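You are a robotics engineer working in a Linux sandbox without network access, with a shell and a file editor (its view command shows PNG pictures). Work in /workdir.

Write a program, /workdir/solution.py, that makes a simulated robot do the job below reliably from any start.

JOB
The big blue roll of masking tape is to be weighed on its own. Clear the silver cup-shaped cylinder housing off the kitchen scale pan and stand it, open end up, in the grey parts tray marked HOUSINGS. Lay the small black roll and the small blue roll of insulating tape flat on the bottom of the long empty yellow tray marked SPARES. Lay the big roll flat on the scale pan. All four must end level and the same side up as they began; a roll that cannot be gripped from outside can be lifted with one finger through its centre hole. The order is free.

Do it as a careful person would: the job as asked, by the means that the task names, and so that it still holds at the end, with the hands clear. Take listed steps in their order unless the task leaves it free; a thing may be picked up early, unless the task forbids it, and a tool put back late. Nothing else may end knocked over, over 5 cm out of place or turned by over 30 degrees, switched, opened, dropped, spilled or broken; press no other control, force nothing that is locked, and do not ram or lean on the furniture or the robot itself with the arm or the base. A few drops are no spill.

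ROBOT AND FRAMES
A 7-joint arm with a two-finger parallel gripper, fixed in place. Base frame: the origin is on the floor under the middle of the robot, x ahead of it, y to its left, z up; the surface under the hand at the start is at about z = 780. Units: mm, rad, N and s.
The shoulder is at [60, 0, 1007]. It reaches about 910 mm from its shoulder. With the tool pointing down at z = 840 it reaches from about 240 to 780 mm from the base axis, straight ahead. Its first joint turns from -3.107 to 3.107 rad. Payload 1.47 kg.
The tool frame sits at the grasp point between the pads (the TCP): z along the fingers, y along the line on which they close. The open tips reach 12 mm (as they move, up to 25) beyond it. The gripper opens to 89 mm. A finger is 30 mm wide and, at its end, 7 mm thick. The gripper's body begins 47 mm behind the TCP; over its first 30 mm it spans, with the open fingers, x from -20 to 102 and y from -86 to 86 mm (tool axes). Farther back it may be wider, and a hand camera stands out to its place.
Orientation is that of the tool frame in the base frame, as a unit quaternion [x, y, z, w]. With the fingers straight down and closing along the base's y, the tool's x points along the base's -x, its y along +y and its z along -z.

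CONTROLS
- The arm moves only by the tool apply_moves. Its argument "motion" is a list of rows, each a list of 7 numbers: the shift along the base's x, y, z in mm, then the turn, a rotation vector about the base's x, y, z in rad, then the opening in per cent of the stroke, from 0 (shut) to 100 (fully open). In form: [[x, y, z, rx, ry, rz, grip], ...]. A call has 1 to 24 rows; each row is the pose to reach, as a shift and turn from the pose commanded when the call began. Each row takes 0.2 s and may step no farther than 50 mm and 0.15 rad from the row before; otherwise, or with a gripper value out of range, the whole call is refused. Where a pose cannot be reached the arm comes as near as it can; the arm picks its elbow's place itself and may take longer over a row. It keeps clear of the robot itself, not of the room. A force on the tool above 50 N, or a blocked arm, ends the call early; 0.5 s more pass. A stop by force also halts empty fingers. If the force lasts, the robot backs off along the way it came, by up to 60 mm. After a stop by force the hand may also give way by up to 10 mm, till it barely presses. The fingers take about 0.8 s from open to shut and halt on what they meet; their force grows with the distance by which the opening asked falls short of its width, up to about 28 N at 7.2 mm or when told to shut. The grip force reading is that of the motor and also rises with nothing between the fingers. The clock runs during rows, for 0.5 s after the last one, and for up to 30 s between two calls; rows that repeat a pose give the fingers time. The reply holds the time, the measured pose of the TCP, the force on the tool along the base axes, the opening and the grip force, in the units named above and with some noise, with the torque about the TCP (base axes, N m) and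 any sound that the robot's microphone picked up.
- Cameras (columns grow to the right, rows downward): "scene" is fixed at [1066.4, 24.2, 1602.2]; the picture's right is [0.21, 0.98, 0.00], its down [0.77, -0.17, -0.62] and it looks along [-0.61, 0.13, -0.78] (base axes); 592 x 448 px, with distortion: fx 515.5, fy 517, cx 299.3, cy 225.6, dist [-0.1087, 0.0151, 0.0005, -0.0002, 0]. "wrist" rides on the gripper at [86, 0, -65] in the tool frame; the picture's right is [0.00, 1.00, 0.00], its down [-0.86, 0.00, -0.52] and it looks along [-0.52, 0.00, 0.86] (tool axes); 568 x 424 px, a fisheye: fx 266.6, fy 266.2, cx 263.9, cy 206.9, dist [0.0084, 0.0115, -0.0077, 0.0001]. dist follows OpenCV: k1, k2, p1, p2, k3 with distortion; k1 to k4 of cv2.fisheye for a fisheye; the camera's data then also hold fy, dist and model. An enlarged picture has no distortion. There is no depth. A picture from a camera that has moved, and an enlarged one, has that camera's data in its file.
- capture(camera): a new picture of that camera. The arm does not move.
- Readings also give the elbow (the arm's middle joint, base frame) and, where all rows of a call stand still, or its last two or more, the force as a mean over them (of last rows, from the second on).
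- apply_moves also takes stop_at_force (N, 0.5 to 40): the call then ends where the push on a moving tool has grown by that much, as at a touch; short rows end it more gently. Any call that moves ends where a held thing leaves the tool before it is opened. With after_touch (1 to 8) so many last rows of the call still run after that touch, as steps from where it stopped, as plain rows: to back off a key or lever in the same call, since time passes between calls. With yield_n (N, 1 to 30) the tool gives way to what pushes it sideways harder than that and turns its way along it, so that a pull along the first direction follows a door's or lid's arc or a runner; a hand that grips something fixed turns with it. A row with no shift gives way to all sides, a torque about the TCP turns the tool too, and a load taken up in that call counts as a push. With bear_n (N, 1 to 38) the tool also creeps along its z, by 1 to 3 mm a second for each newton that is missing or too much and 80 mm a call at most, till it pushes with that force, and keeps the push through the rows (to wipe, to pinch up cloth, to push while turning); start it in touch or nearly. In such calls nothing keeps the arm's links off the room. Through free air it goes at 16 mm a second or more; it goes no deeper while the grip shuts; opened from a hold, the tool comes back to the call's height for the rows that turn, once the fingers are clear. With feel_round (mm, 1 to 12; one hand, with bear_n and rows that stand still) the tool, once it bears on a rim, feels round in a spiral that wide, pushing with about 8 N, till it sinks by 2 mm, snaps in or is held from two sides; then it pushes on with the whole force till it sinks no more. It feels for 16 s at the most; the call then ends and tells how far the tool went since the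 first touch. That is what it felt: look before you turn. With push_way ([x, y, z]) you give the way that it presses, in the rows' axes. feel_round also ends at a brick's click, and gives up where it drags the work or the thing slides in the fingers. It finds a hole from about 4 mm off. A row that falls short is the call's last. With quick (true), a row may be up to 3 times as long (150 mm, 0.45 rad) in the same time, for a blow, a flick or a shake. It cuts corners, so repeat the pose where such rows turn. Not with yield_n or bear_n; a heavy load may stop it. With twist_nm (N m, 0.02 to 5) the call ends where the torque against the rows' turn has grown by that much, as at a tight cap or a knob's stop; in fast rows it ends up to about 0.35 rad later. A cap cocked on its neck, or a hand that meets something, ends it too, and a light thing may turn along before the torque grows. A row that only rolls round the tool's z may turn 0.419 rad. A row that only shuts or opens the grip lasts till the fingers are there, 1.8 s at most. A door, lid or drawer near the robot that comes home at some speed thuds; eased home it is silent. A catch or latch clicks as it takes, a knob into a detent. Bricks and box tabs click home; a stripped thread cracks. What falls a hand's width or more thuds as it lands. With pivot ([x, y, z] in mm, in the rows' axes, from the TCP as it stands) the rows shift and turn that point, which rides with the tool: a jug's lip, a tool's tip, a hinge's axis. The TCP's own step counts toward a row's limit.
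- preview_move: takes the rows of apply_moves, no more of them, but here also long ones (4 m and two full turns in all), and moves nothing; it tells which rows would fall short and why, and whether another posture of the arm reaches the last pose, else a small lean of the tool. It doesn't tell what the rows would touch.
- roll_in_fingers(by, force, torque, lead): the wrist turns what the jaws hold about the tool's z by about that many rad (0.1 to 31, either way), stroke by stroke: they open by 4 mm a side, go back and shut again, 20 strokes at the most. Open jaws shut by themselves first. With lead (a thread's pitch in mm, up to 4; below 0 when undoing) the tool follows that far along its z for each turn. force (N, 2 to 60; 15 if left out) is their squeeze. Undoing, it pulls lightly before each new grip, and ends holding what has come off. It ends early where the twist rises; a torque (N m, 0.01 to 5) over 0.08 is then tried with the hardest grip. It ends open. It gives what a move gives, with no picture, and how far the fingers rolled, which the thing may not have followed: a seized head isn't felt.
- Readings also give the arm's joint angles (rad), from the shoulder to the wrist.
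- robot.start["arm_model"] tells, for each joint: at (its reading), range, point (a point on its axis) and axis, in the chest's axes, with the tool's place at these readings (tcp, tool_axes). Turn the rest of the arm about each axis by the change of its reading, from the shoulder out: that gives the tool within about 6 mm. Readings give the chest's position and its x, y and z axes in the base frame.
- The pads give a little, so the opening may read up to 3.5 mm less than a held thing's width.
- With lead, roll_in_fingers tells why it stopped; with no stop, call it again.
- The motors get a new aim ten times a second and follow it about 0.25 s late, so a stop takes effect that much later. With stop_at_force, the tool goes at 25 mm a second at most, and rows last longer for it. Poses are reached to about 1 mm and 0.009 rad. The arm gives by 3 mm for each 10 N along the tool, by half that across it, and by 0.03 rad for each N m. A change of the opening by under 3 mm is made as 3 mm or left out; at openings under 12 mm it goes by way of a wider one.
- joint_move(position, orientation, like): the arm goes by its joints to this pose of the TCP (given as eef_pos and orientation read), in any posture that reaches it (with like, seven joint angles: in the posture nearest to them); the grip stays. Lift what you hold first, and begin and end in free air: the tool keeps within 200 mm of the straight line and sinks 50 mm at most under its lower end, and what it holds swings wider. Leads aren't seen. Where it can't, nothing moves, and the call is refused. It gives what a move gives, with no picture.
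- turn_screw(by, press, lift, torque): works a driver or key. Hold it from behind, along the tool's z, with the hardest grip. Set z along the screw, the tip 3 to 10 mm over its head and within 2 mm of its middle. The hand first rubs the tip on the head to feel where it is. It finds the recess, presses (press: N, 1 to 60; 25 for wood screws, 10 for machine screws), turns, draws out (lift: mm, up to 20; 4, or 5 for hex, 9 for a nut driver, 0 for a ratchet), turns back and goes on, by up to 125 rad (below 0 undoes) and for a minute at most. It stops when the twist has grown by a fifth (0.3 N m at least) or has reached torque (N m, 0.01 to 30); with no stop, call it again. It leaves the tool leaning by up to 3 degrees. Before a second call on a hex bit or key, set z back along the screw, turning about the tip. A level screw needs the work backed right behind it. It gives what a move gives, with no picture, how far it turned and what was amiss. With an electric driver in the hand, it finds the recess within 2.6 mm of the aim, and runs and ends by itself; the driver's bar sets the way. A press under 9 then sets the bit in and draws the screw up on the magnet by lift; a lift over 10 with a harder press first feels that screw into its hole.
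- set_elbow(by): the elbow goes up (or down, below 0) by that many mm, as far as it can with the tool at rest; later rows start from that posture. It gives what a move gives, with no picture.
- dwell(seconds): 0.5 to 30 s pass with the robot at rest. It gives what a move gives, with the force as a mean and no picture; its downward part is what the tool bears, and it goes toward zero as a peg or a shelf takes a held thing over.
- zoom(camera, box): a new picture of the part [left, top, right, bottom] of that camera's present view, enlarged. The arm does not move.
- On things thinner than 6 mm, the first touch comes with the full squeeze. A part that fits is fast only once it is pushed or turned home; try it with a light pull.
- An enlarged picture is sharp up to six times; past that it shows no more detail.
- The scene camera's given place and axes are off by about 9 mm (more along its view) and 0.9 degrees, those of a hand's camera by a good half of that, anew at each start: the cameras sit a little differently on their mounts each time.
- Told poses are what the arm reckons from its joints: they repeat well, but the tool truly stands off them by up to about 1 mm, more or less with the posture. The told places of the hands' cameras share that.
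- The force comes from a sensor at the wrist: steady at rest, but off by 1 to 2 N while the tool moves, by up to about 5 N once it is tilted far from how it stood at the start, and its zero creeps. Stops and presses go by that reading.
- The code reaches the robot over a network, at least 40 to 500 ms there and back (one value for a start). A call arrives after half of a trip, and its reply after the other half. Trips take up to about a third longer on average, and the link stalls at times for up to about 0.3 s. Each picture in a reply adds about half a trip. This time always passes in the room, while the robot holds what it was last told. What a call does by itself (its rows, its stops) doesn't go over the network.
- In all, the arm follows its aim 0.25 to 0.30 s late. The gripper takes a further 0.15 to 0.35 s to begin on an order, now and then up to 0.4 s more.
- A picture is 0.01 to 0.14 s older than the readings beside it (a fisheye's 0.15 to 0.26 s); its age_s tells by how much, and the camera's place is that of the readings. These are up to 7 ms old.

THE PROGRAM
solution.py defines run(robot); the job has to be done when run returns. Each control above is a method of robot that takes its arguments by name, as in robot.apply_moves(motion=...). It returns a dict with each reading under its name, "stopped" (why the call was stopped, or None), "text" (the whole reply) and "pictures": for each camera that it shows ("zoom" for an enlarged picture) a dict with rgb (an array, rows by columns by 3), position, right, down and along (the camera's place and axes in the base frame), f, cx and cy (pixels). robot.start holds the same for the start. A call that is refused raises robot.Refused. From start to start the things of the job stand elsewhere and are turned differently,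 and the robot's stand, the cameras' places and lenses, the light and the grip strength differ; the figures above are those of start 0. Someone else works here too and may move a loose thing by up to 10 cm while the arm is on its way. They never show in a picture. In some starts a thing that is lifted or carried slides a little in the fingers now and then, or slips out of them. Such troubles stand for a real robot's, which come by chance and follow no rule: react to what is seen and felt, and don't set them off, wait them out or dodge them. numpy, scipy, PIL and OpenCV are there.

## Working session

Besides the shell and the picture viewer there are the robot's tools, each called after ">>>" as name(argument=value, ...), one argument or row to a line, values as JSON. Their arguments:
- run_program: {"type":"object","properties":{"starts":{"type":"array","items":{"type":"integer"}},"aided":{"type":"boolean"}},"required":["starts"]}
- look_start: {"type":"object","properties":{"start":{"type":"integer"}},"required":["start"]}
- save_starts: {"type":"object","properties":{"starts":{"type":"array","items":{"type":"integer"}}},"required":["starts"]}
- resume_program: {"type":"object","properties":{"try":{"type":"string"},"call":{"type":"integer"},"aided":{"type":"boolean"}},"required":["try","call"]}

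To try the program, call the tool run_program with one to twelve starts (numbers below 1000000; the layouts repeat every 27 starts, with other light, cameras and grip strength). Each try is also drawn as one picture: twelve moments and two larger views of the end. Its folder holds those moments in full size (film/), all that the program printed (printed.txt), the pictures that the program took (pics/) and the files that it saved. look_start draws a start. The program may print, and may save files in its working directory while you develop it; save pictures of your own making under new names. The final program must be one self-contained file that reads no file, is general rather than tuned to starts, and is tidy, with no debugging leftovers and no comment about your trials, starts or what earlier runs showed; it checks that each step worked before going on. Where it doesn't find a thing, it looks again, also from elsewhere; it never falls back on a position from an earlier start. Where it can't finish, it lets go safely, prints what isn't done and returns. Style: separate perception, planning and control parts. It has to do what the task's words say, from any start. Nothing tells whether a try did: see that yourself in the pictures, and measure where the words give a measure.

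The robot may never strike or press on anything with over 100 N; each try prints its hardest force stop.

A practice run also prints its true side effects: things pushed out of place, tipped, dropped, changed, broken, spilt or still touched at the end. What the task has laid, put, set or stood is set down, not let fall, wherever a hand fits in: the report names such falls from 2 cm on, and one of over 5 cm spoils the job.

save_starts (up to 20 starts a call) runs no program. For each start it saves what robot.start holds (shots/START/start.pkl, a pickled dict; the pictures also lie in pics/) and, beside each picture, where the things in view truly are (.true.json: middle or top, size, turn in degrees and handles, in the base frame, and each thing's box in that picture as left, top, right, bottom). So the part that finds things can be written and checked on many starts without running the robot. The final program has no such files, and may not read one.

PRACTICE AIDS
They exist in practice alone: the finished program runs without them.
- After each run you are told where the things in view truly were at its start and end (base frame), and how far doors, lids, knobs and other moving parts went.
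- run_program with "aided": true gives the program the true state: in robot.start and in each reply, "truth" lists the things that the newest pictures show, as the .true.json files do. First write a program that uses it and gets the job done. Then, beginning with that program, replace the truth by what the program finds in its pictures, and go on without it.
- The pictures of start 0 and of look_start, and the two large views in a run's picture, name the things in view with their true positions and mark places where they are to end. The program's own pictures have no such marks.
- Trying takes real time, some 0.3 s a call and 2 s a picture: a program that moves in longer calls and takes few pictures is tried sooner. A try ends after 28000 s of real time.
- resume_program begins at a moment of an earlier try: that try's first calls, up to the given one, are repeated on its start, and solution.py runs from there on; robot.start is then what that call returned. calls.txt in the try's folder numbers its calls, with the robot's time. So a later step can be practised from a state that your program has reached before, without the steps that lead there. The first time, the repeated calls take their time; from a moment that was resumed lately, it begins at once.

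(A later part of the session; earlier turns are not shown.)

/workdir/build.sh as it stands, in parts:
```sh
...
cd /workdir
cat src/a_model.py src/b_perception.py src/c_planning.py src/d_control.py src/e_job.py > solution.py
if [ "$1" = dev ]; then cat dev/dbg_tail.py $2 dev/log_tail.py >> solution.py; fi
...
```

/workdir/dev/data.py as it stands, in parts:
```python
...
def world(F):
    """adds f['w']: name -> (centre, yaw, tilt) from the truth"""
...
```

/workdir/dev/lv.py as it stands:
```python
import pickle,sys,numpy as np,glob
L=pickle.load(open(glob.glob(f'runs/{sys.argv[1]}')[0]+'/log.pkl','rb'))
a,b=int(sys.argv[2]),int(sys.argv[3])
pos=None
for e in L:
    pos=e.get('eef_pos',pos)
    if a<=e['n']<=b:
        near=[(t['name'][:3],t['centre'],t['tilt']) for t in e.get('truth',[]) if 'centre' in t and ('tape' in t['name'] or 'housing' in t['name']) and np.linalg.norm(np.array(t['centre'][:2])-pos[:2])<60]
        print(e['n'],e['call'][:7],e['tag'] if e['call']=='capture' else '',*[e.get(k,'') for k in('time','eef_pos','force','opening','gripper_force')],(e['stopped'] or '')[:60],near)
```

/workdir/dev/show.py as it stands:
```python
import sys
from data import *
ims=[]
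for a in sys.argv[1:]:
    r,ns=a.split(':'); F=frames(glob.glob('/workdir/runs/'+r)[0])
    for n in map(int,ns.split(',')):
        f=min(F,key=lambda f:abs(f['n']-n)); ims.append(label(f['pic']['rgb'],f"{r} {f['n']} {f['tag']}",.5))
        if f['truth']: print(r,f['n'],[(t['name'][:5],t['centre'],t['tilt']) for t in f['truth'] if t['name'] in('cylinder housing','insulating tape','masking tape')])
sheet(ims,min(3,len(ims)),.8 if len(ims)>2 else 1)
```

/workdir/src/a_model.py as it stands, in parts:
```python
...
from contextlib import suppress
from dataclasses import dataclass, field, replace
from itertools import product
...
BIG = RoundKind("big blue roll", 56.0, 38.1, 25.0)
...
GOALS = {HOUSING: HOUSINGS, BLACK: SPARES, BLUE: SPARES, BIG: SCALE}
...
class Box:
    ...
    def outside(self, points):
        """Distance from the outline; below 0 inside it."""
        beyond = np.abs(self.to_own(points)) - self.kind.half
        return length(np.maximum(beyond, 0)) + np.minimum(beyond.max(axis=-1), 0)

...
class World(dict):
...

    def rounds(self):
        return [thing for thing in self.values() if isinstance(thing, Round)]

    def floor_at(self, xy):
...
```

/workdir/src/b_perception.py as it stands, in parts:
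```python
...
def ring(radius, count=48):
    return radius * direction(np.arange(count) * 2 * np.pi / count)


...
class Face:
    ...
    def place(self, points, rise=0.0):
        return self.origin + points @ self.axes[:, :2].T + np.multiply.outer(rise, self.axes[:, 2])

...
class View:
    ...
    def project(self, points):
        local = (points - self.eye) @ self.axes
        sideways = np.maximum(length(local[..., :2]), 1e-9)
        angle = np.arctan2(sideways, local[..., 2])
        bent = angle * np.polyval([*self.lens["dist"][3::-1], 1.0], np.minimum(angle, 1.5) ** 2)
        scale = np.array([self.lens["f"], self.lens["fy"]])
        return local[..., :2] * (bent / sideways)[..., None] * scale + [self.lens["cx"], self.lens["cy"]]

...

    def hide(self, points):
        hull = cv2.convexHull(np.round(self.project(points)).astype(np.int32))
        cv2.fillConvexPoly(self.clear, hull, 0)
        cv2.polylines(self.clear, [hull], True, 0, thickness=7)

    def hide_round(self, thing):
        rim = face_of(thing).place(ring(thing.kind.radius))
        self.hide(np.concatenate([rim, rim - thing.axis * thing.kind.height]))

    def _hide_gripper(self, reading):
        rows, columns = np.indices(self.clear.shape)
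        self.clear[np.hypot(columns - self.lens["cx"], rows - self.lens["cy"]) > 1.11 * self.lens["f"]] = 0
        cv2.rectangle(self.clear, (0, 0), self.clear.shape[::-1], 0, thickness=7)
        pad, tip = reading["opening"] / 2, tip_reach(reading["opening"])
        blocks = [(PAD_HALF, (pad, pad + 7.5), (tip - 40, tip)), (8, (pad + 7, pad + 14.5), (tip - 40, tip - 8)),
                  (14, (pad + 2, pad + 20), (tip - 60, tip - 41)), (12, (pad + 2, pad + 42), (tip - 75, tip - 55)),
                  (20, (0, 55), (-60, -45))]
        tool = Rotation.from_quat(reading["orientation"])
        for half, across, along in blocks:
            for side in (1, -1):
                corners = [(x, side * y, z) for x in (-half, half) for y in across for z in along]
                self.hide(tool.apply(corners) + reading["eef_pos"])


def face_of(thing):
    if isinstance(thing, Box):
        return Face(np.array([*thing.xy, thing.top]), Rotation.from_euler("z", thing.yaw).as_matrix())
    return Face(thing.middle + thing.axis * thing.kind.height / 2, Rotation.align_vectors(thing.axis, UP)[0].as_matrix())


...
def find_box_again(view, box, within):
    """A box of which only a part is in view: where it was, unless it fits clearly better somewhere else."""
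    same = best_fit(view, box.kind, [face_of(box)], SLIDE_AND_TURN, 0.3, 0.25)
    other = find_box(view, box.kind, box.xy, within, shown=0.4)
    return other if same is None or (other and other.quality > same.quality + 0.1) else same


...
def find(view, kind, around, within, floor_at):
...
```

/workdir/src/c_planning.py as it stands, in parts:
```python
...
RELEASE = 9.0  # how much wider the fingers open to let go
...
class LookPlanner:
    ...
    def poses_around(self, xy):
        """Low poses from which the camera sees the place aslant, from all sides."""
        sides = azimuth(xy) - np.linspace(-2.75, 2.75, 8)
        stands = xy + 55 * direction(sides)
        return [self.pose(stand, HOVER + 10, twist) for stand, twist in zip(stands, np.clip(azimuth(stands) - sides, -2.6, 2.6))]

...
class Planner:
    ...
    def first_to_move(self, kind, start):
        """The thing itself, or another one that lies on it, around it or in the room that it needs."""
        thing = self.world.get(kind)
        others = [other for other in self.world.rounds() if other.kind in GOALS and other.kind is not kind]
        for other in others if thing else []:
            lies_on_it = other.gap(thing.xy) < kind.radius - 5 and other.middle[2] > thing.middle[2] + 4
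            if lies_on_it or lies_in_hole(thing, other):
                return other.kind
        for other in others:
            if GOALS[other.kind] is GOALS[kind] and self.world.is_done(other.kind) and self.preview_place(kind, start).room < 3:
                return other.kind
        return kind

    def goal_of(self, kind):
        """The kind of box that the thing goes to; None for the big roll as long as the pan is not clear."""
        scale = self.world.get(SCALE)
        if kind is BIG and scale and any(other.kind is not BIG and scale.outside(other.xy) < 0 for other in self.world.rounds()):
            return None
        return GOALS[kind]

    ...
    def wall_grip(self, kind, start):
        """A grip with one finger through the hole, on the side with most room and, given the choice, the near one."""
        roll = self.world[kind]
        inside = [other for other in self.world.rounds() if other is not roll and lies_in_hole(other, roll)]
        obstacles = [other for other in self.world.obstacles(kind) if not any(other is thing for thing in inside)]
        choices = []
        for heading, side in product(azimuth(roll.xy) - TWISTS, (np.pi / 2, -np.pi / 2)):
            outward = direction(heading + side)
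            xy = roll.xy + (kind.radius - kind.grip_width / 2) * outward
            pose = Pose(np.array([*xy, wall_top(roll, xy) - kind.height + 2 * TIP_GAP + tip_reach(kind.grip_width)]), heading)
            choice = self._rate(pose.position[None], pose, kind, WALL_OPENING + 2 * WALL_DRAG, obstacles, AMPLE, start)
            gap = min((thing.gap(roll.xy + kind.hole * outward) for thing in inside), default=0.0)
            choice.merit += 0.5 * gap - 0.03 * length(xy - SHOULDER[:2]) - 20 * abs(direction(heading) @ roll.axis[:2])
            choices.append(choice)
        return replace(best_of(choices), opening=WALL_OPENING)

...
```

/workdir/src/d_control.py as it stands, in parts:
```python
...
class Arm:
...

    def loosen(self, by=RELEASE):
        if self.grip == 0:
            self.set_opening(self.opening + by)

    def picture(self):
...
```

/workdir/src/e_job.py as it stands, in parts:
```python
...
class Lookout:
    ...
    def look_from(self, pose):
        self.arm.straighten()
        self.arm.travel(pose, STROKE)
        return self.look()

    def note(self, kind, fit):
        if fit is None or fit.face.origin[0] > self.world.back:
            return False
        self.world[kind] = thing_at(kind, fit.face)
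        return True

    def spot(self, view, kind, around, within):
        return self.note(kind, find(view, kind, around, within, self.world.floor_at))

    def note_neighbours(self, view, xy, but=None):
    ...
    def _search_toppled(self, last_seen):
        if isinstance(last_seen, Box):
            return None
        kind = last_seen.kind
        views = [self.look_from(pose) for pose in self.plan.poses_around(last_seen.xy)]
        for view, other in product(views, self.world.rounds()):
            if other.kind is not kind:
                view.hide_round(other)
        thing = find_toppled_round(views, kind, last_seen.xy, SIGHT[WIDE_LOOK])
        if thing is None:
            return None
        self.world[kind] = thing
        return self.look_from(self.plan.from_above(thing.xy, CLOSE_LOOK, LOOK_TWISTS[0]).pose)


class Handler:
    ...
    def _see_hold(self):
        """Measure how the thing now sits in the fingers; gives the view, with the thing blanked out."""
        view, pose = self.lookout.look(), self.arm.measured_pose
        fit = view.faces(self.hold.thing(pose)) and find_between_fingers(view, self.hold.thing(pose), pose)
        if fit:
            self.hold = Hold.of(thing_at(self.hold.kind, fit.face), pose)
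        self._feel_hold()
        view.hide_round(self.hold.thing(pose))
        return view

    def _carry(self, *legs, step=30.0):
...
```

>>> run_program(
  starts=[9,13,17,11,5],
  aided=true,
)

```text
start 9: the program ran to its end; ended at 173 s after 92 calls; force stops 0; side effects: none; picture: runs/013_start9/film.png
truly, at the start (base frame, mm): cylinder housing middle [532.0, 174.0, 810.0], turned -19.0 degrees; housings tray top [665.0, 115.0, 783.0], turned -90.0 degrees; insulating tape middle [468.0, 265.0, 807.0], turned -90.0 degrees; spares tray top [489.0, -209.0, 783.0], turned 19.0 degrees; insulating tape middle [470.0, 450.0, 789.0], turned -90.0 degrees; masking tape middle [470.0, 450.0, 792.0], turned -90.0 degrees; kitchen scale pan top [488.0, 230.0, 798.0], turned -90.0 degrees; kitchen scale middle [470.0, 230.0, 789.0], turned -90.0 degrees; kitchen scale tare button middle [384.0, 175.0, 799.0], slid to -0.0 (shut 0.0, open 2.0); capacitor middle [642.0, 402.0, 796.0], turned -87.0 degrees; relay middle [642.0, 477.0, 791.0], turned -87.0 degrees; circuit board middle [655.0, 440.0, 783.0], turned -87.0 degrees; three-pole terminal block middle [674.0, 438.0, 791.0], turned -87.0 degrees; two-pole terminal block middle [680.0, 347.0, 787.0], turned -65.0 degrees; plug-in relay middle [702.0, 245.0, 789.0], turned -70.0 degrees
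truly, at the end (base frame, mm): cylinder housing middle [660.0, 138.0, 796.0], turned -136.0 degrees; housings tray top [665.0, 116.0, 783.0], turned -89.0 degrees; insulating tape middle [468.0, 265.0, 807.0], turned -90.0 degrees; spares tray top [489.0, -209.0, 783.0], turned 19.0 degrees; insulating tape middle [470.0, 450.0, 789.0], turned -90.0 degrees; masking tape middle [470.0, 450.0, 792.0], turned -90.0 degrees; kitchen scale pan top [488.0, 230.0, 798.0], turned -90.0 degrees; test ram middle [805.0, 115.0, 933.0], slid to 0.0 (shut 0.0, open 98.0); cylinder housing middle [642.0, 69.0, 796.0], turned -15.0 degrees; parts tray middle [665.0, 116.0, 791.0], turned -89.0 degrees; plug-in relay middle [721.0, 206.0, 789.0], turned -105.0 degrees; relay test button middle [761.0, 204.0, 801.0], slid to -0.0 (shut 0.0, open 4.0); plug-in relay middle [702.0, 245.0, 789.0], turned -70.0 degrees; piston middle [642.0, 1.0, 794.0], turned -90.0 degrees; piston middle [682.0, 1.0, 794.0], turned -90.0 degrees; cap feed button middle [818.0, 10.0, 848.0], slid to -0.0 (shut 0.0, open 4.0)
truly, parts that move: kitchen scale tare button slides from 0 (shut) to 2 (open) mm: -0 at the start, -0 to -0 on the way, -0 at the end; test ram slides from 0 (shut) to 98 (open) mm: 0 at the start, 0 to 0 on the way, 0 at the end; relay test button slides from 0 (shut) to 4 (open) mm: -0 at the start, -0 to -0 on the way, -0 at the end; cap feed button slides from 0 (shut) to 4 (open) mm: -0 at the start, -0 to -0 on the way, -0 at the end
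  [43] DROP silver housing [606. 156. 841.] -> [600.0, 138.0, 803.0] 48
The silver housing: it slipped out of the fingers.
Not done: the small black roll does not lie level in its place (SPARES tray).
Not done: the small blue roll does not lie level in its place (SPARES tray).
Not done: the big blue roll does not lie level in its place (scale).

start 13: the program ran to its end; ended at 148 s after 74 calls; force stops 0; side effects: none; picture: runs/013_start13/film.png
truly, at the start (base frame, mm): cylinder housing middle [593.0, 155.0, 810.0], turned -116.0 degrees; housings tray top [715.0, 65.0, 783.0], turned -90.0 degrees; insulating tape middle [518.0, 215.0, 807.0], turned -90.0 degrees; spares tray top [502.0, -259.0, 783.0], turned 52.0 degrees; insulating tape middle [520.0, 400.0, 789.0], turned -90.0 degrees; masking tape middle [520.0, 400.0, 792.0], turned -90.0 degrees; kitchen scale pan top [538.0, 180.0, 798.0], turned -90.0 degrees; kitchen scale middle [520.0, 180.0, 789.0], turned -90.0 degrees; kitchen scale tare button middle [434.0, 125.0, 799.0], slid to -0.0 (shut 0.0, open 2.0); capacitor middle [692.0, 352.0, 796.0], turned -87.0 degrees; relay middle [692.0, 427.0, 791.0], turned -87.0 degrees; circuit board middle [705.0, 390.0, 783.0], turned -87.0 degrees; two-pole terminal block middle [730.0, 297.0, 787.0], turned -65.0 degrees; three-pole terminal block middle [724.0, 388.0, 791.0], turned -87.0 degrees; plug-in relay middle [752.0, 194.0, 789.0], turned -70.0 degrees; plug-in relay middle [771.0, 156.0, 789.0], turned -105.0 degrees
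truly, at the end (base frame, mm): cylinder housing middle [712.0, 89.0, 796.0], turned -100.0 degrees; housings tray top [715.0, 65.0, 783.0], turned -90.0 degrees; insulating tape middle [518.0, 215.0, 807.0], turned -90.0 degrees; spares tray top [502.0, -259.0, 783.0], turned 52.0 degrees; insulating tape middle [520.0, 400.0, 789.0], turned -90.0 degrees; masking tape middle [520.0, 400.0, 792.0], turned -90.0 degrees; kitchen scale pan top [538.0, 180.0, 798.0], turned -90.0 degrees; test ram middle [855.0, 65.0, 933.0], slid to 0.0 (shut 0.0, open 98.0); cylinder housing middle [692.0, 18.0, 796.0], turned -16.0 degrees; parts tray middle [715.0, 65.0, 791.0], turned -90.0 degrees; plug-in relay middle [771.0, 156.0, 789.0], turned -105.0 degrees; relay test button middle [811.0, 154.0, 801.0], slid to -0.0 (shut 0.0, open 4.0); plug-in relay middle [752.0, 194.0, 789.0], turned -70.0 degrees; piston middle [692.0, -49.0, 794.0], turned -90.0 degrees; piston middle [732.0, -49.0, 794.0], turned -90.0 degrees; cap feed button middle [868.0, -40.0, 848.0], slid to -0.0 (shut 0.0, open 4.0)
truly, parts that move: kitchen scale tare button slides from 0 (shut) to 2 (open) mm: -0 at the start, -0 to -0 on the way, -0 at the end; test ram slides from 0 (shut) to 98 (open) mm: 0 at the start, 0 to 0 on the way, 0 at the end; cap feed button slides from 0 (shut) to 4 (open) mm: -0 at the start, -0 to -0 on the way, -0 at the end; relay test button slides from 0 (shut) to 4 (open) mm: -0 at the start, -0 to -0 on the way, -0 at the end
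  [43] DROP silver housing [627. 140. 842.] -> [628.0, 137.0, 810.0] 0
The silver housing: it slipped out of the fingers.
Not done: the small black roll does not lie level in its place (SPARES tray).
Not done: the small blue roll does not lie level in its place (SPARES tray).
Not done: the big blue roll does not lie level in its place (scale).

start 17: the program ran to its end; ended at 267 s after 152 calls; force stops 0; side effects: none; picture: runs/013_start17/film.png
truly, at the start (base frame, mm): cylinder housing middle [600.0, 243.0, 810.0], turned -90.0 degrees; housings tray top [715.0, 165.0, 783.0], turned -90.0 degrees; insulating tape middle [518.0, 315.0, 807.0], turned -90.0 degrees; spares tray top [469.0, 34.0, 783.0], turned 16.0 degrees; insulating tape middle [520.0, 500.0, 789.0], turned -90.0 degrees; masking tape middle [520.0, 500.0, 792.0], turned -90.0 degrees; kitchen scale pan top [538.0, 280.0, 798.0], turned -90.0 degrees; parts tray middle [469.0, 34.0, 792.0], turned 16.0 degrees; kitchen scale tare button middle [434.0, 225.0, 799.0], slid to -0.0 (shut 0.0, open 2.0); kitchen scale middle [520.0, 280.0, 789.0], turned -90.0 degrees; piston middle [692.0, 51.0, 794.0], turned -90.0 degrees; cylinder housing middle [692.0, 118.0, 796.0], turned -16.0 degrees; piston middle [692.0, 15.0, 794.0], turned -90.0 degrees; piston middle [692.0, -21.0, 794.0], turned -90.0 degrees; parts tray middle [712.0, 15.0, 788.0], turned -90.0 degrees; coil spring middle [694.0, -81.0, 792.0], turned -90.0 degrees
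truly, at the end (base frame, mm): cylinder housing middle [716.0, 192.0, 796.0], turned -30.0 degrees; housings tray top [715.0, 167.0, 783.0], turned -90.0 degrees; insulating tape middle [518.0, 315.0, 807.0], turned -90.0 degrees; spares tray top [469.0, 34.0, 783.0], turned 16.0 degrees; insulating tape middle [520.0, 500.0, 789.0], turned -90.0 degrees; masking tape middle [520.0, 500.0, 792.0], turned -90.0 degrees; kitchen scale pan top [538.0, 280.0, 798.0], turned -90.0 degrees; test ram middle [855.0, 165.0, 933.0], slid to 0.0 (shut 0.0, open 98.0); cylinder housing middle [691.0, 120.0, 796.0], turned -16.0 degrees; parts tray middle [715.0, 167.0, 791.0], turned -90.0 degrees; plug-in relay middle [771.0, 256.0, 789.0], turned -105.0 degrees; relay test button middle [811.0, 254.0, 801.0], slid to -0.0 (shut 0.0, open 4.0); plug-in relay middle [752.0, 294.0, 789.0], turned -70.0 degrees; piston middle [692.0, 51.0, 794.0], turned -90.0 degrees; piston middle [732.0, 51.0, 794.0], turned -90.0 degrees; cap feed button middle [868.0, 60.0, 848.0], slid to -0.0 (shut 0.0, open 4.0)
truly, parts that move: kitchen scale tare button slides from 0 (shut) to 2 (open) mm: -0 at the start, -0 to -0 on the way, -0 at the end; test ram slides from 0 (shut) to 98 (open) mm: 0 at the start, 0 to 0 on the way, 0 at the end; relay test button slides from 0 (shut) to 4 (open) mm: -0 at the start, -0 to -0 on the way, -0 at the end; cap feed button slides from 0 (shut) to 4 (open) mm: -0 at the start, -0 to -0 on the way, -0 at the end
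  [42] DROP silver housing [640. 221. 840.] -> [658.0, 221.0, 800.0] 90
The silver housing: it slipped out of the fingers.
Not done: the small black roll does not lie level in its place (SPARES tray).
Not done: the small blue roll does not lie level in its place (SPARES tray).
Not done: the big blue roll does not lie level in its place (scale).

start 11: the program ran to its end; ended at 140 s after 82 calls; force stops 0; side effects: none; picture: runs/013_start11/film.png
truly, at the start (base frame, mm): cylinder housing middle [637.0, 281.0, 810.0], turned 89.0 degrees; housings tray top [765.0, 115.0, 783.0], turned -90.0 degrees; insulating tape middle [568.0, 265.0, 807.0], turned -90.0 degrees; spares tray top [539.0, -98.0, 783.0], turned 146.0 degrees; insulating tape middle [570.0, 450.0, 789.0], turned -90.0 degrees; masking tape middle [570.0, 450.0, 792.0], turned -90.0 degrees; kitchen scale pan top [588.0, 230.0, 798.0], turned -90.0 degrees; parts tray middle [539.0, -98.0, 792.0], turned 146.0 degrees; coil spring middle [744.0, -180.0, 792.0], turned -70.0 degrees; coil spring middle [744.0, -131.0, 792.0], turned -90.0 degrees; piston middle [742.0, -71.0, 794.0], turned -90.0 degrees; parts tray middle [764.0, -165.0, 788.0], turned -90.0 degrees; piston middle [742.0, -35.0, 794.0], turned -90.0 degrees; kitchen scale tare button middle [484.0, 175.0, 799.0], slid to -0.0 (shut 0.0, open 2.0); coil spring middle [782.0, -188.0, 792.0], turned -30.0 degrees; coil spring middle [782.0, -139.0, 792.0], turned -50.0 degrees
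truly, at the end (base frame, mm): cylinder housing middle [768.0, 147.0, 796.0], turned 67.0 degrees; housings tray top [765.0, 114.0, 783.0], turned -90.0 degrees; insulating tape middle [568.0, 265.0, 807.0], turned -90.0 degrees; spares tray top [539.0, -98.0, 783.0], turned 146.0 degrees; insulating tape middle [570.0, 450.0, 789.0], turned -90.0 degrees; masking tape middle [570.0, 450.0, 792.0], turned -90.0 degrees; kitchen scale pan top [588.0, 230.0, 798.0], turned -90.0 degrees; test ram middle [905.0, 115.0, 933.0], slid to 0.0 (shut 0.0, open 98.0); cylinder housing middle [742.0, 68.0, 796.0], turned -16.0 degrees; parts tray middle [765.0, 114.0, 791.0], turned -90.0 degrees; piston middle [742.0, 1.0, 794.0], turned -90.0 degrees; plug-in relay middle [821.0, 206.0, 789.0], turned -105.0 degrees; piston middle [782.0, 1.0, 794.0], turned -90.0 degrees; plug-in relay middle [802.0, 244.0, 789.0], turned -70.0 degrees; relay test button middle [861.0, 204.0, 801.0], slid to -0.0 (shut 0.0, open 4.0); kitchen scale middle [570.0, 230.0, 789.0], turned -90.0 degrees
truly, parts that move: kitchen scale tare button slides from 0 (shut) to 2 (open) mm: -0 at the start, -0 to -0 on the way, -0 at the end; test ram slides from 0 (shut) to 98 (open) mm: 0 at the start, 0 to 0 on the way, 0 at the end; relay test button slides from 0 (shut) to 4 (open) mm: -0 at the start, -0 to -0 on the way, -0 at the end
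  [48] DROP silver housing [708. 200. 842.] -> [704.0, 202.0, 803.0] 42
The silver housing: it slipped out of the fingers.
Not done: the small black roll does not lie level in its place (SPARES tray).
Not done: the small blue roll does not lie level in its place (SPARES tray).
Not done: the big blue roll does not lie level in its place (scale).

start 5: the program ran to its end; ended at 282 s after 155 calls; force stops 0; side effects: none; picture: runs/013_start5/film.png
truly, at the start (base frame, mm): cylinder housing middle [477.0, 173.0, 810.0], turned 172.0 degrees; housings tray top [715.0, 115.0, 783.0], turned -90.0 degrees; insulating tape middle [518.0, 265.0, 807.0], turned -90.0 degrees; spares tray top [522.0, -101.0, 783.0], turned 167.0 degrees; insulating tape middle [520.0, 450.0, 789.0], turned -90.0 degrees; masking tape middle [520.0, 450.0, 792.0], turned -90.0 degrees; kitchen scale pan top [538.0, 230.0, 798.0], turned -90.0 degrees; parts tray middle [522.0, -101.0, 792.0], turned 167.0 degrees; piston middle [692.0, -71.0, 794.0], turned -90.0 degrees; piston middle [692.0, -35.0, 794.0], turned -90.0 degrees; piston middle [692.0, 1.0, 794.0], turned -90.0 degrees; coil spring middle [694.0, -131.0, 792.0], turned -90.0 degrees; parts tray middle [712.0, -35.0, 788.0], turned -90.0 degrees; cylinder housing middle [692.0, 68.0, 796.0], turned -16.0 degrees; piston middle [732.0, -35.0, 794.0], turned -90.0 degrees; coil spring middle [694.0, -180.0, 792.0], turned -70.0 degrees
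truly, at the end (base frame, mm): cylinder housing middle [719.0, 131.0, 796.0], turned -117.0 degrees; housings tray top [718.0, 114.0, 783.0], turned -90.0 degrees; insulating tape middle [518.0, 265.0, 807.0], turned -90.0 degrees; spares tray top [522.0, -101.0, 783.0], turned 167.0 degrees; insulating tape middle [520.0, 450.0, 789.0], turned -90.0 degrees; masking tape middle [520.0, 450.0, 792.0], turned -90.0 degrees; kitchen scale pan top [538.0, 230.0, 798.0], turned -90.0 degrees; test ram middle [855.0, 115.0, 933.0], slid to 0.0 (shut 0.0, open 98.0); cylinder housing middle [693.0, 67.0, 796.0], turned -16.0 degrees; parts tray middle [718.0, 114.0, 791.0], turned -90.0 degrees; plug-in relay middle [771.0, 206.0, 789.0], turned -105.0 degrees; relay test button middle [811.0, 204.0, 801.0], slid to -0.0 (shut 0.0, open 4.0); plug-in relay middle [752.0, 244.0, 789.0], turned -70.0 degrees; piston middle [692.0, 1.0, 794.0], turned -90.0 degrees; piston middle [732.0, 1.0, 794.0], turned -90.0 degrees; cap feed button middle [868.0, 10.0, 848.0], slid to -0.0 (shut 0.0, open 4.0)
truly, parts that move: kitchen scale tare button slides from 0 (shut) to 2 (open) mm: -0 at the start, -0 to -0 on the way, -0 at the end; test ram slides from 0 (shut) to 98 (open) mm: 0 at the start, 0 to 0 on the way, 0 at the end; cap feed button slides from 0 (shut) to 4 (open) mm: -0 at the start, -0 to -0 on the way, -0 at the end; relay test button slides from 0 (shut) to 4 (open) mm: -0 at the start, -0 to -0 on the way, -0 at the end
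  [46] DROP silver housing [659. 144. 836.] -> [638.0, 119.0, 800.0] 90
The silver housing: it slipped out of the fingers.
Not done: the small black roll does not lie level in its place (SPARES tray).
Not done: the small blue roll does not lie level in its place (SPARES tray).
Not done: the big blue roll does not lie level in its place (scale).
```

```bash
cd /workdir; for s in 17 5 9; do echo == $s; awk -F'[][]' '$2>45' runs/013_start$s/notes.txt | grep -v None | grep -v 'note \(small\|black\|big\|HOUS\|scale\)' | cut -c1-150 | head -30; grep -c joint_move runs/013_start$s/calls.txt; done; python3 dev/lv.py 013_start17 143 151 | cut -c1-200; python3 - <<'E'
import pickle
L=pickle.load(open('/workdir/runs/013_start5/log.pkl','rb'))
for i,l in enumerate(L):
    if l['call']=='joint_move': print(L[i-1]['time'],L[i-1]['joint angles'],l['time'],l['joint angles'],l['eef_pos'],l['text'][:200])
E
```

```text
== 17
[46] back_off : 
[86] _search_toppled : ([657.8, 219.3, 799.7], [1.0, -0.0, 0.0])
[132] _search_toppled : ([657.9, 219.4, 799.4], [1.0, -0.0, 0.0])
[133] _hover silver housing: ([657.9, 219.4, 816.6], 'twist 0.35 lean 0.30 op 47')
[136] note silver housing: ('q0.39 sh0.96', [670.0, 219.9, 801.1], 97.6)
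[137] _grip_outside silver housing: ([3.3, 0.0, 13.2], 'depth 17.4 tilt 98.1 op 39.6')
[140] _see_hold : ([2.9, -0.7, 16.3], 'depth 17.5 tilt 89.7 op 39.6')
[141] _carry_over HOUSINGS tray: ([711.0, 180.6, 804.8], 'twist -0.58 lean -0.80')
[143] _see_hold : ([5.1, -0.4, 16.0], 'depth 19.7 tilt 26.8 op 39.6')
[144] _carry_over HOUSINGS tray: ([709.9, 179.7, 803.0], 'twist -0.58 lean -0.80')
[145] _lower : foot-floor 0.6 force [-0.2, 0.0, 0.5]
[151] note silver housing: ('q0.78 sh1.00', [715.1, 190.8, 808.0], 0.0)
[151] back_off : 
1
== 5
[50] back_off : 
[90] _search_toppled : ([638.4, 118.2, 799.9], [-0.86, -0.5, 0.02])
[136] _search_toppled : ([638.6, 118.8, 800.0], [-0.86, -0.51, -0.0])
[137] _hover silver housing: ([633.5, 115.7, 818.4], 'twist -0.35 lean -0.60 op 47')
[141] _grip_outside silver housing: ([-5.4, 0.0, 18.6], 'depth 19.9 tilt 90.2 op 39.7')
[144] _see_hold : ([-5.4, 0.0, 18.6], 'depth 19.9 tilt 90.2 op 39.7')
[145] _carry_over HOUSINGS tray: ([715.4, 134.4, 811.6], 'twist -2.06 lean 0.30')
[147] _see_hold : ([-5.4, 0.0, 18.6], 'depth 19.9 tilt 38.6 op 39.7')
[148] _carry_over HOUSINGS tray: ([715.0, 134.4, 811.6], 'twist -2.06 lean 0.30')
[149] _lower : foot-floor 0.6 force [0.4, 0.2, 0.3]
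[154] note silver housing: ('q0.71 sh1.00', [719.3, 130.6, 808.0], 0.0)
[154] back_off : 
1
== 9
[47] back_off : 
[50] note silver housing: ('q0.68 sh1.00', [590.6, 139.1, 812.6], 48.2)
[56] note silver housing: ('q0.65 sh1.00', [590.9, 138.4, 810.7], 47.4)
[62] note silver housing: ('q0.75 sh1.00', [590.3, 139.0, 812.3], 48.6)
[65] note silver housing: ('q0.70 sh1.00', [590.8, 139.0, 811.2], 47.4)
[71] note silver housing: ('q0.79 sh1.00', [589.8, 138.8, 812.6], 48.2)
[72] _hover silver housing: ([593.2, 139.6, 818.1], 'twist -2.70 lean 0.00 op 52')
[75] note silver housing: ('q0.67 sh0.99', [589.1, 138.7, 813.0], 45.3)
[76] _grip_outside silver housing: ([-5.0, 0.0, 14.2], 'depth 15.8 tilt 45.2 op 40.0')
[79] _see_hold : ([-3.4, 1.0, 13.9], 'depth 16.6 tilt 47.2 op 40.0')
[81] _carry_over HOUSINGS tray: ([656.1, 130.6, 807.7], 'twist -0.58 lean -0.80')
[83] _see_hold : ([-4.4, 0.4, 13.8], 'depth 14.0 tilt 12.8 op 40.0')
[84] _carry_over HOUSINGS tray: ([657.1, 131.6, 808.3], 'twist -0.58 lean -0.80')
[85] _lower : foot-floor -0.5 force [0.3, 0.5, 0.8]
[90] note silver housing: ('q0.78 sh1.00', [659.6, 139.1, 808.0], 0.0)
[91] back_off : 
0
143 capture _see_hold        [('cyl', [721.0, 194.0, 845.0], 27)]
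144 apply_m  251.2 [709.4, 179.3, 852.4] [-0.4, 0.0, -0.1] 39.6 27.3  [('cyl', [720.0, 192.0, 845.0], 27)]
145 apply_m  256.0 [710.3, 179.2, 811.2] [-0.2, 0.0, 0.5] 39.6 27.8 stopped in row 20: the force on the tool changed by as much  [('cyl', [721.0, 192.0, 804.0], 27)]
146 apply_m  257.6 [711.1, 179.8, 810.6] [-2.9, -0.2, 9.9] 39.6 27.5  [('cyl', [721.0, 192.0, 804.0], 26)]
147 apply_m  259.5 [711.8, 179.5, 809.2] [0.3, -0.6, 7.4] 49.3 0.1  [('cyl', [718.0, 192.0, 796.0], 0)]
148 apply_m  261.2 [709.5, 179.3, 866.8] [-0.5, 0.0, 0.3] 49.3 0.1  [('cyl', [716.0, 192.0, 796.0], 0)]
149 apply_m  262.1 [709.5, 179.5, 874.9] [-0.1, -0.1, 0.5] 49.3 0.0  [('cyl', [716.0, 192.0, 796.0], 0)]
150 dwell  263.2 [709.6, 179.5, 875.1] [-0.2, 0.0, 0.4] 49.3 0.0  [('cyl', [716.0, 192.0, 796.0], 0)]
151 capture None       [('cyl', [716.0, 192.0, 796.0], 0)]
8.6 [-1.297, -0.066, 1.147, 1.918, 0.065, 1.251, -1.623] 10.9 [-0.265, -0.026, 0.143, 1.916, 0.005, 1.251, -1.573] [526.8, -56.3, 1020.4] time: 10.9
eef_pos: [526.8, -56.3, 1020.4]
orientation: [0.749, 0.663, 0.0, -0.001]
force: [-0.1, 0.1, -0.2]
torque: [-0.02, -0.01, 0.0]
opening: 88.8
gripper_force: 0.1
joint angles: [-0.265, -0.026,
```

```bash
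cd /workdir; for s in 4 9 15; do echo == $s; grep -v 'out of reach\|stopped on its way' runs/011_start$s/printed.txt | grep -B2 -A1 'no longer\|scale was not' | cut -c1-140; done; python3 - <<'E'
import pickle,numpy as np
for s in (4,9):
    L=pickle.load(open(f'runs/011_start{s}/log.pkl','rb')); last=None
    for l in L:
        t=[t for t in l.get('truth',[]) if t['name']=='insulating tape']
        if t and (last is None or np.abs(np.subtract(t[0]['centre'],last)).max()>8):
            print(s,l['n'],l['call'],l['tag'],l.get('eef_pos'),t[0]['centre']); 
            if last is not None: break
            last=t[0]['centre']
E
grep -n "note scale" runs/011_start15/notes.txt | cut -c1-100 | head -8
```

```text
== 4
The silver housing: the silver housing was not found.
The search failed: the silver housing was not found.
The small black roll: it is no longer between the fingers.
  [302] DROP small black roll [489.  18. 832.] -> [488.0, 29.0, 802.0] 27
== 9
The search failed: the silver housing was not found.
The silver housing: the silver housing was not found.
The small black roll: it is no longer between the fingers.
  [223] STOP stopped in row 14: the held thing left the tool; the commanded pose is now the measured one
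== 15
  [399] DROP small blue roll [537. -64. 830.] -> [549.0, -58.0, 803.0] 29
The small blue roll: it slipped out of the fingers.
The big blue roll: the scale was not found.
The big blue roll: the scale was not found.
The big blue roll: the scale was not found.
The search failed: the silver housing was not found.
4 0 start None [388.4, 251.6, 1073.2] [518.0, 215.0, 807.0]
4 275 apply_moves _grip_outside small black roll [517.6, 215.0, 820.7] [498.0, 142.0, 807.0]
9 0 start None [396.2, 358.3, 1093.9] [468.0, 265.0, 807.0]
9 199 apply_moves _grip_outside small black roll [467.1, 265.4, 820.7] [408.0, 229.0, 807.0]
3:[16] note scale: None
9:[19] note scale: ('q0.60 sh0.97', [521.1, 231.0, 798.0], -0.1)
112:[301] note scale: ('q0.61 sh0.93', [520.7, 231.6, 798.0], -0.0)
119:[329] note scale: ('q0.61 sh0.93', [520.6, 231.5, 798.0], -0.1)
127:[347] note scale: ('q0.65 sh0.57', [520.2, 231.0, 798.0], -0.0)
170:[435] note scale: None
171:[438] note scale: ('q0.46 sh0.98', [520.8, 230.8, 798.0], -0.1)
172:[441] note scale: None
```

```bash
cd /workdir/dev; python3 show.py 011_start15:329,435,441
```

```text
011_start15 329 [('cylin', [662.0, 227.0, 800.0], 90), ('insul', [492.0, -104.0, 793.0], 180), ('insul', [516.0, 446.0, 789.0], 0), ('maski', [519.0, 437.0, 803.0], 12), ('cylin', [692.0, 68.0, 796.0], 0)]
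011_start15 435 [('cylin', [662.0, 227.0, 800.0], 90), ('insul', [489.0, -105.0, 793.0], 180), ('insul', [534.0, -182.0, 793.0], 0), ('maski', [484.0, 242.0, 810.0], 0), ('cylin', [692.0, 68.0, 796.0], 0)]
011_start15 441 [('cylin', [662.0, 227.0, 800.0], 90), ('insul', [489.0, -105.0, 793.0], 180), ('insul', [534.0, -182.0, 793.0], 0), ('maski', [484.0, 242.0, 810.0], 0), ('cylin', [692.0, 68.0, 796.0], 0)]
```

View /workdir/dev/v.png

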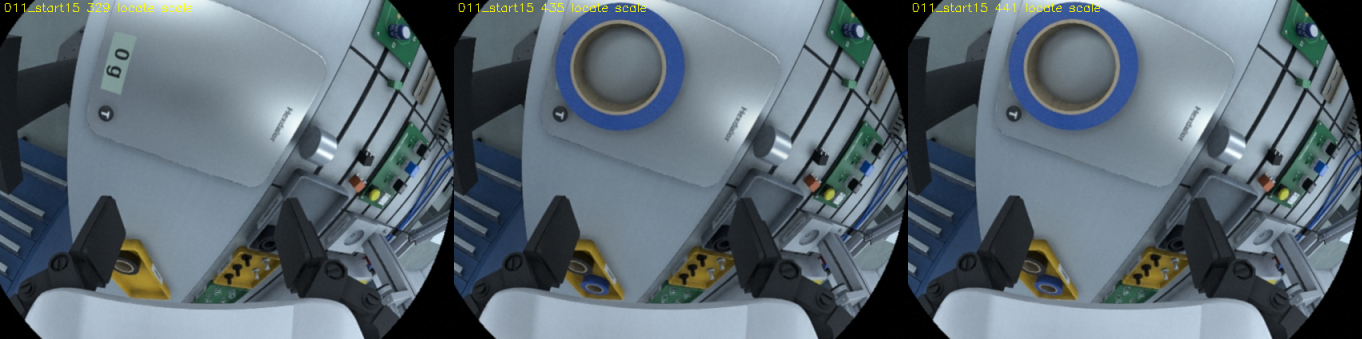

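```bash
cd /workdir; python3 - <<'E'
import pickle,numpy as np,glob
for d in sorted(glob.glob('runs/01[01]_*')):
    L=pickle.load(open(d+'/log.pkl','rb')); last={}
    for l in L:
        T=[t for t in l.get('truth',[]) if 'tape' in t['name']]
        if len(T)<3: continue
        for i,t in enumerate(T):
            if abs(t['tilt']-last.get(i,0))>8 and max(t['tilt'],last.get(i,0))>40: print(d,i,l['n'],l['call'],l['tag'],l.get('eef_pos'),l.get('opening'),t['centre'],t['tilt'])
            last[i]=t['tilt']
E
grep -v 'out of reach\|stopped on its way' runs/011_start15/printed.txt | grep 'black' | cut -c1-140
```

```text
runs/011_start15 0 269 apply_moves locate small black roll [491.6, -92.9, 930.1] 84.0 [571.0, -100.0, 827.0] 60
runs/011_start15 0 270 apply_moves locate small black roll [491.7, -93.1, 930.2] 88.8 [635.0, -98.0, 797.0] 164
runs/011_start15 0 290 apply_moves _carry_over SPARES tray [495.7, -103.6, 844.6] 62.4 [492.0, -103.0, 826.0] 176
  [264] DROP small black roll [497. -47. 831.] -> [496.0, -47.0, 813.0] 0
The small black roll: it slipped out of the fingers.
```

```bash
cd /workdir; python3 - <<'E'
import pickle,numpy as np,glob
L=pickle.load(open('runs/011_start15/log.pkl','rb'))
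for l in L[261:272]:
    T=[t for t in l.get('truth',[]) if 'tape' in t['name']]
    print(l['n'],l['call'],l['tag'],l.get('time'),l.get('eef_pos'),l.get('opening'),l.get('force'),T[0]['centre'],T[0]['tilt'],[t['top'] for t in l['truth'] if t['name']=='spares tray'])
E
```

```text
261 apply_moves None 510.5 [496.6, -47.7, 844.1] 61.5 [0.0, 0.0, -0.2] [496.0, -48.0, 831.0] 0 [[514.0, -142.0, 783.0]]
262 apply_moves None 512.2 [497.0, -48.3, 843.8] 66.8 [0.3, -0.1, 0.3] [496.0, -47.0, 813.0] 0 [[514.0, -142.0, 783.0]]
263 dwell None 514.6 [497.0, -48.3, 843.8] 66.8 [0.1, -0.1, 0.3] [496.0, -47.0, 813.0] 0 [[514.0, -142.0, 783.0]]
264 apply_moves None 517.0 [497.0, -47.9, 843.7] 0.0 [0.2, -0.1, 0.1] [497.0, -49.0, 813.0] 0 [[514.0, -142.0, 783.0]]
265 dwell _see_hold  518.3 [496.9, -47.8, 843.9] 0.0 [0.3, -0.2, 0.3] [497.0, -49.0, 813.0] 0 [[514.0, -142.0, 783.0]]
266 capture _see_hold  None None None None [497.0, -49.0, 813.0] 0 [[514.0, -142.0, 783.0]]
267 apply_moves back_off  520.4 [496.9, -47.8, 843.9] 9.7 [0.3, -0.1, 0.2] [497.0, -48.0, 813.0] 0 [[514.0, -142.0, 783.0]]
268 apply_moves back_off  521.8 [496.3, -48.0, 874.7] 9.7 [0.2, 0.0, -0.2] [496.0, -48.0, 844.0] 0 [[514.0, -142.0, 783.0]]
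269 apply_moves locate small black roll 523.1 [491.6, -92.9, 930.1] 84.0 [-0.3, -0.2, 0.5] [571.0, -100.0, 827.0] 60 [[514.0, -142.0, 783.0]]
270 apply_moves locate small black roll 524.1 [491.7, -93.1, 930.2] 88.8 [-0.1, -0.1, 0.1] [635.0, -98.0, 797.0] 164 [[514.0, -142.0, 783.0]]
271 dwell locate small black roll 525.5 [491.7, -93.1, 930.2] 88.8 [0.1, -0.2, 0.0] [635.0, -98.0, 797.0] 164 [[514.0, -142.0, 783.0]]
```

```bash
cd /workdir; python3 - <<'E'
from dev.ed import sub
sub('src/d_control.py',
'''    def loosen(self, by=RELEASE):
        if self.grip == 0:
''','''    def loosen(self, by=RELEASE):
        """Open a little from a grip. Empty fingers stay shut, as they might stand in a hole and jam there."""
        if self.grip == 0 and self.opening > 3:
''')
sub('src/b_perception.py',
'''    def hide(self, points):
        hull = cv2.convexHull(np.round(self.project(points)).astype(np.int32))
        cv2.fillConvexPoly(self.clear, hull, 0)
        cv2.polylines(self.clear, [hull], True, 0, thickness=7)

    def hide_round(self, thing):
        rim = face_of(thing).place(ring(thing.kind.radius))
        self.hide(np.concatenate([rim, rim - thing.axis * thing.kind.height]))
''','''    def without(self, rounds):
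        """The same view, with these round things blanked out."""
        view = copy(self)
        view.clear = self.clear.copy()
        for thing in rounds:
            rim = face_of(thing).place(ring(thing.kind.radius))
            view._hide(np.concatenate([rim, rim - thing.axis * thing.kind.height]))
        return view

    def _hide(self, points):
        hull = cv2.convexHull(np.round(self.project(points)).astype(np.int32))
        cv2.fillConvexPoly(self.clear, hull, 0)
        cv2.polylines(self.clear, [hull], True, 0, thickness=7)
''','self.hide(tool.apply','self._hide(tool.apply')
sub('src/a_model.py','from dataclasses','from copy import copy\nfrom dataclasses',
'''    def rounds(self):
        return [thing for thing in self.values() if isinstance(thing, Round)]
''','''    def rounds(self, but=None):
        return [thing for thing in self.values() if isinstance(thing, Round) and thing.kind is not but]
''')
sub('src/c_planning.py',
'''for other in self.world.rounds() if other.kind in GOALS and other.kind is not kind]''','''for other in self.world.rounds(but=kind) if other.kind in GOALS]''',
'''any(other.kind is not BIG and scale.outside(other.xy) < 0 for other in self.world.rounds())''','''any(scale.outside(other.xy) < 0 for other in self.world.rounds(but=BIG))''',
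'''for other in self.world.rounds() if other is not roll and lies_in_hole''','''for other in self.world.rounds(but=kind) if lies_in_hole''')
sub('src/e_job.py',
'''        return self.note(kind, find(view, kind, around, within, self.world.floor_at))
''','''        fit = find(view, kind, around, within, self.world.floor_at)
        if fit is None and isinstance(self.world.get(kind), Box):
            fit = find_box_again(view.without(self.world.rounds()), self.world[kind], within)
        return self.note(kind, fit)
''',
'''        views = [self.look_from(pose) for pose in self.plan.poses_around(last_seen.xy)]
        for view, other in product(views, self.world.rounds()):
            if other.kind is not kind:
                view.hide_round(other)
''','''        views = [self.look_from(pose).without(self.world.rounds(but=kind)) for pose in self.plan.poses_around(last_seen.xy)]
''',
'''        view.hide_round(self.hold.thing(pose))
        return view
''','''        return view.without([self.hold.thing(pose)])
''')
E
bash build.sh dev
```

```text
1476 solution.py
```

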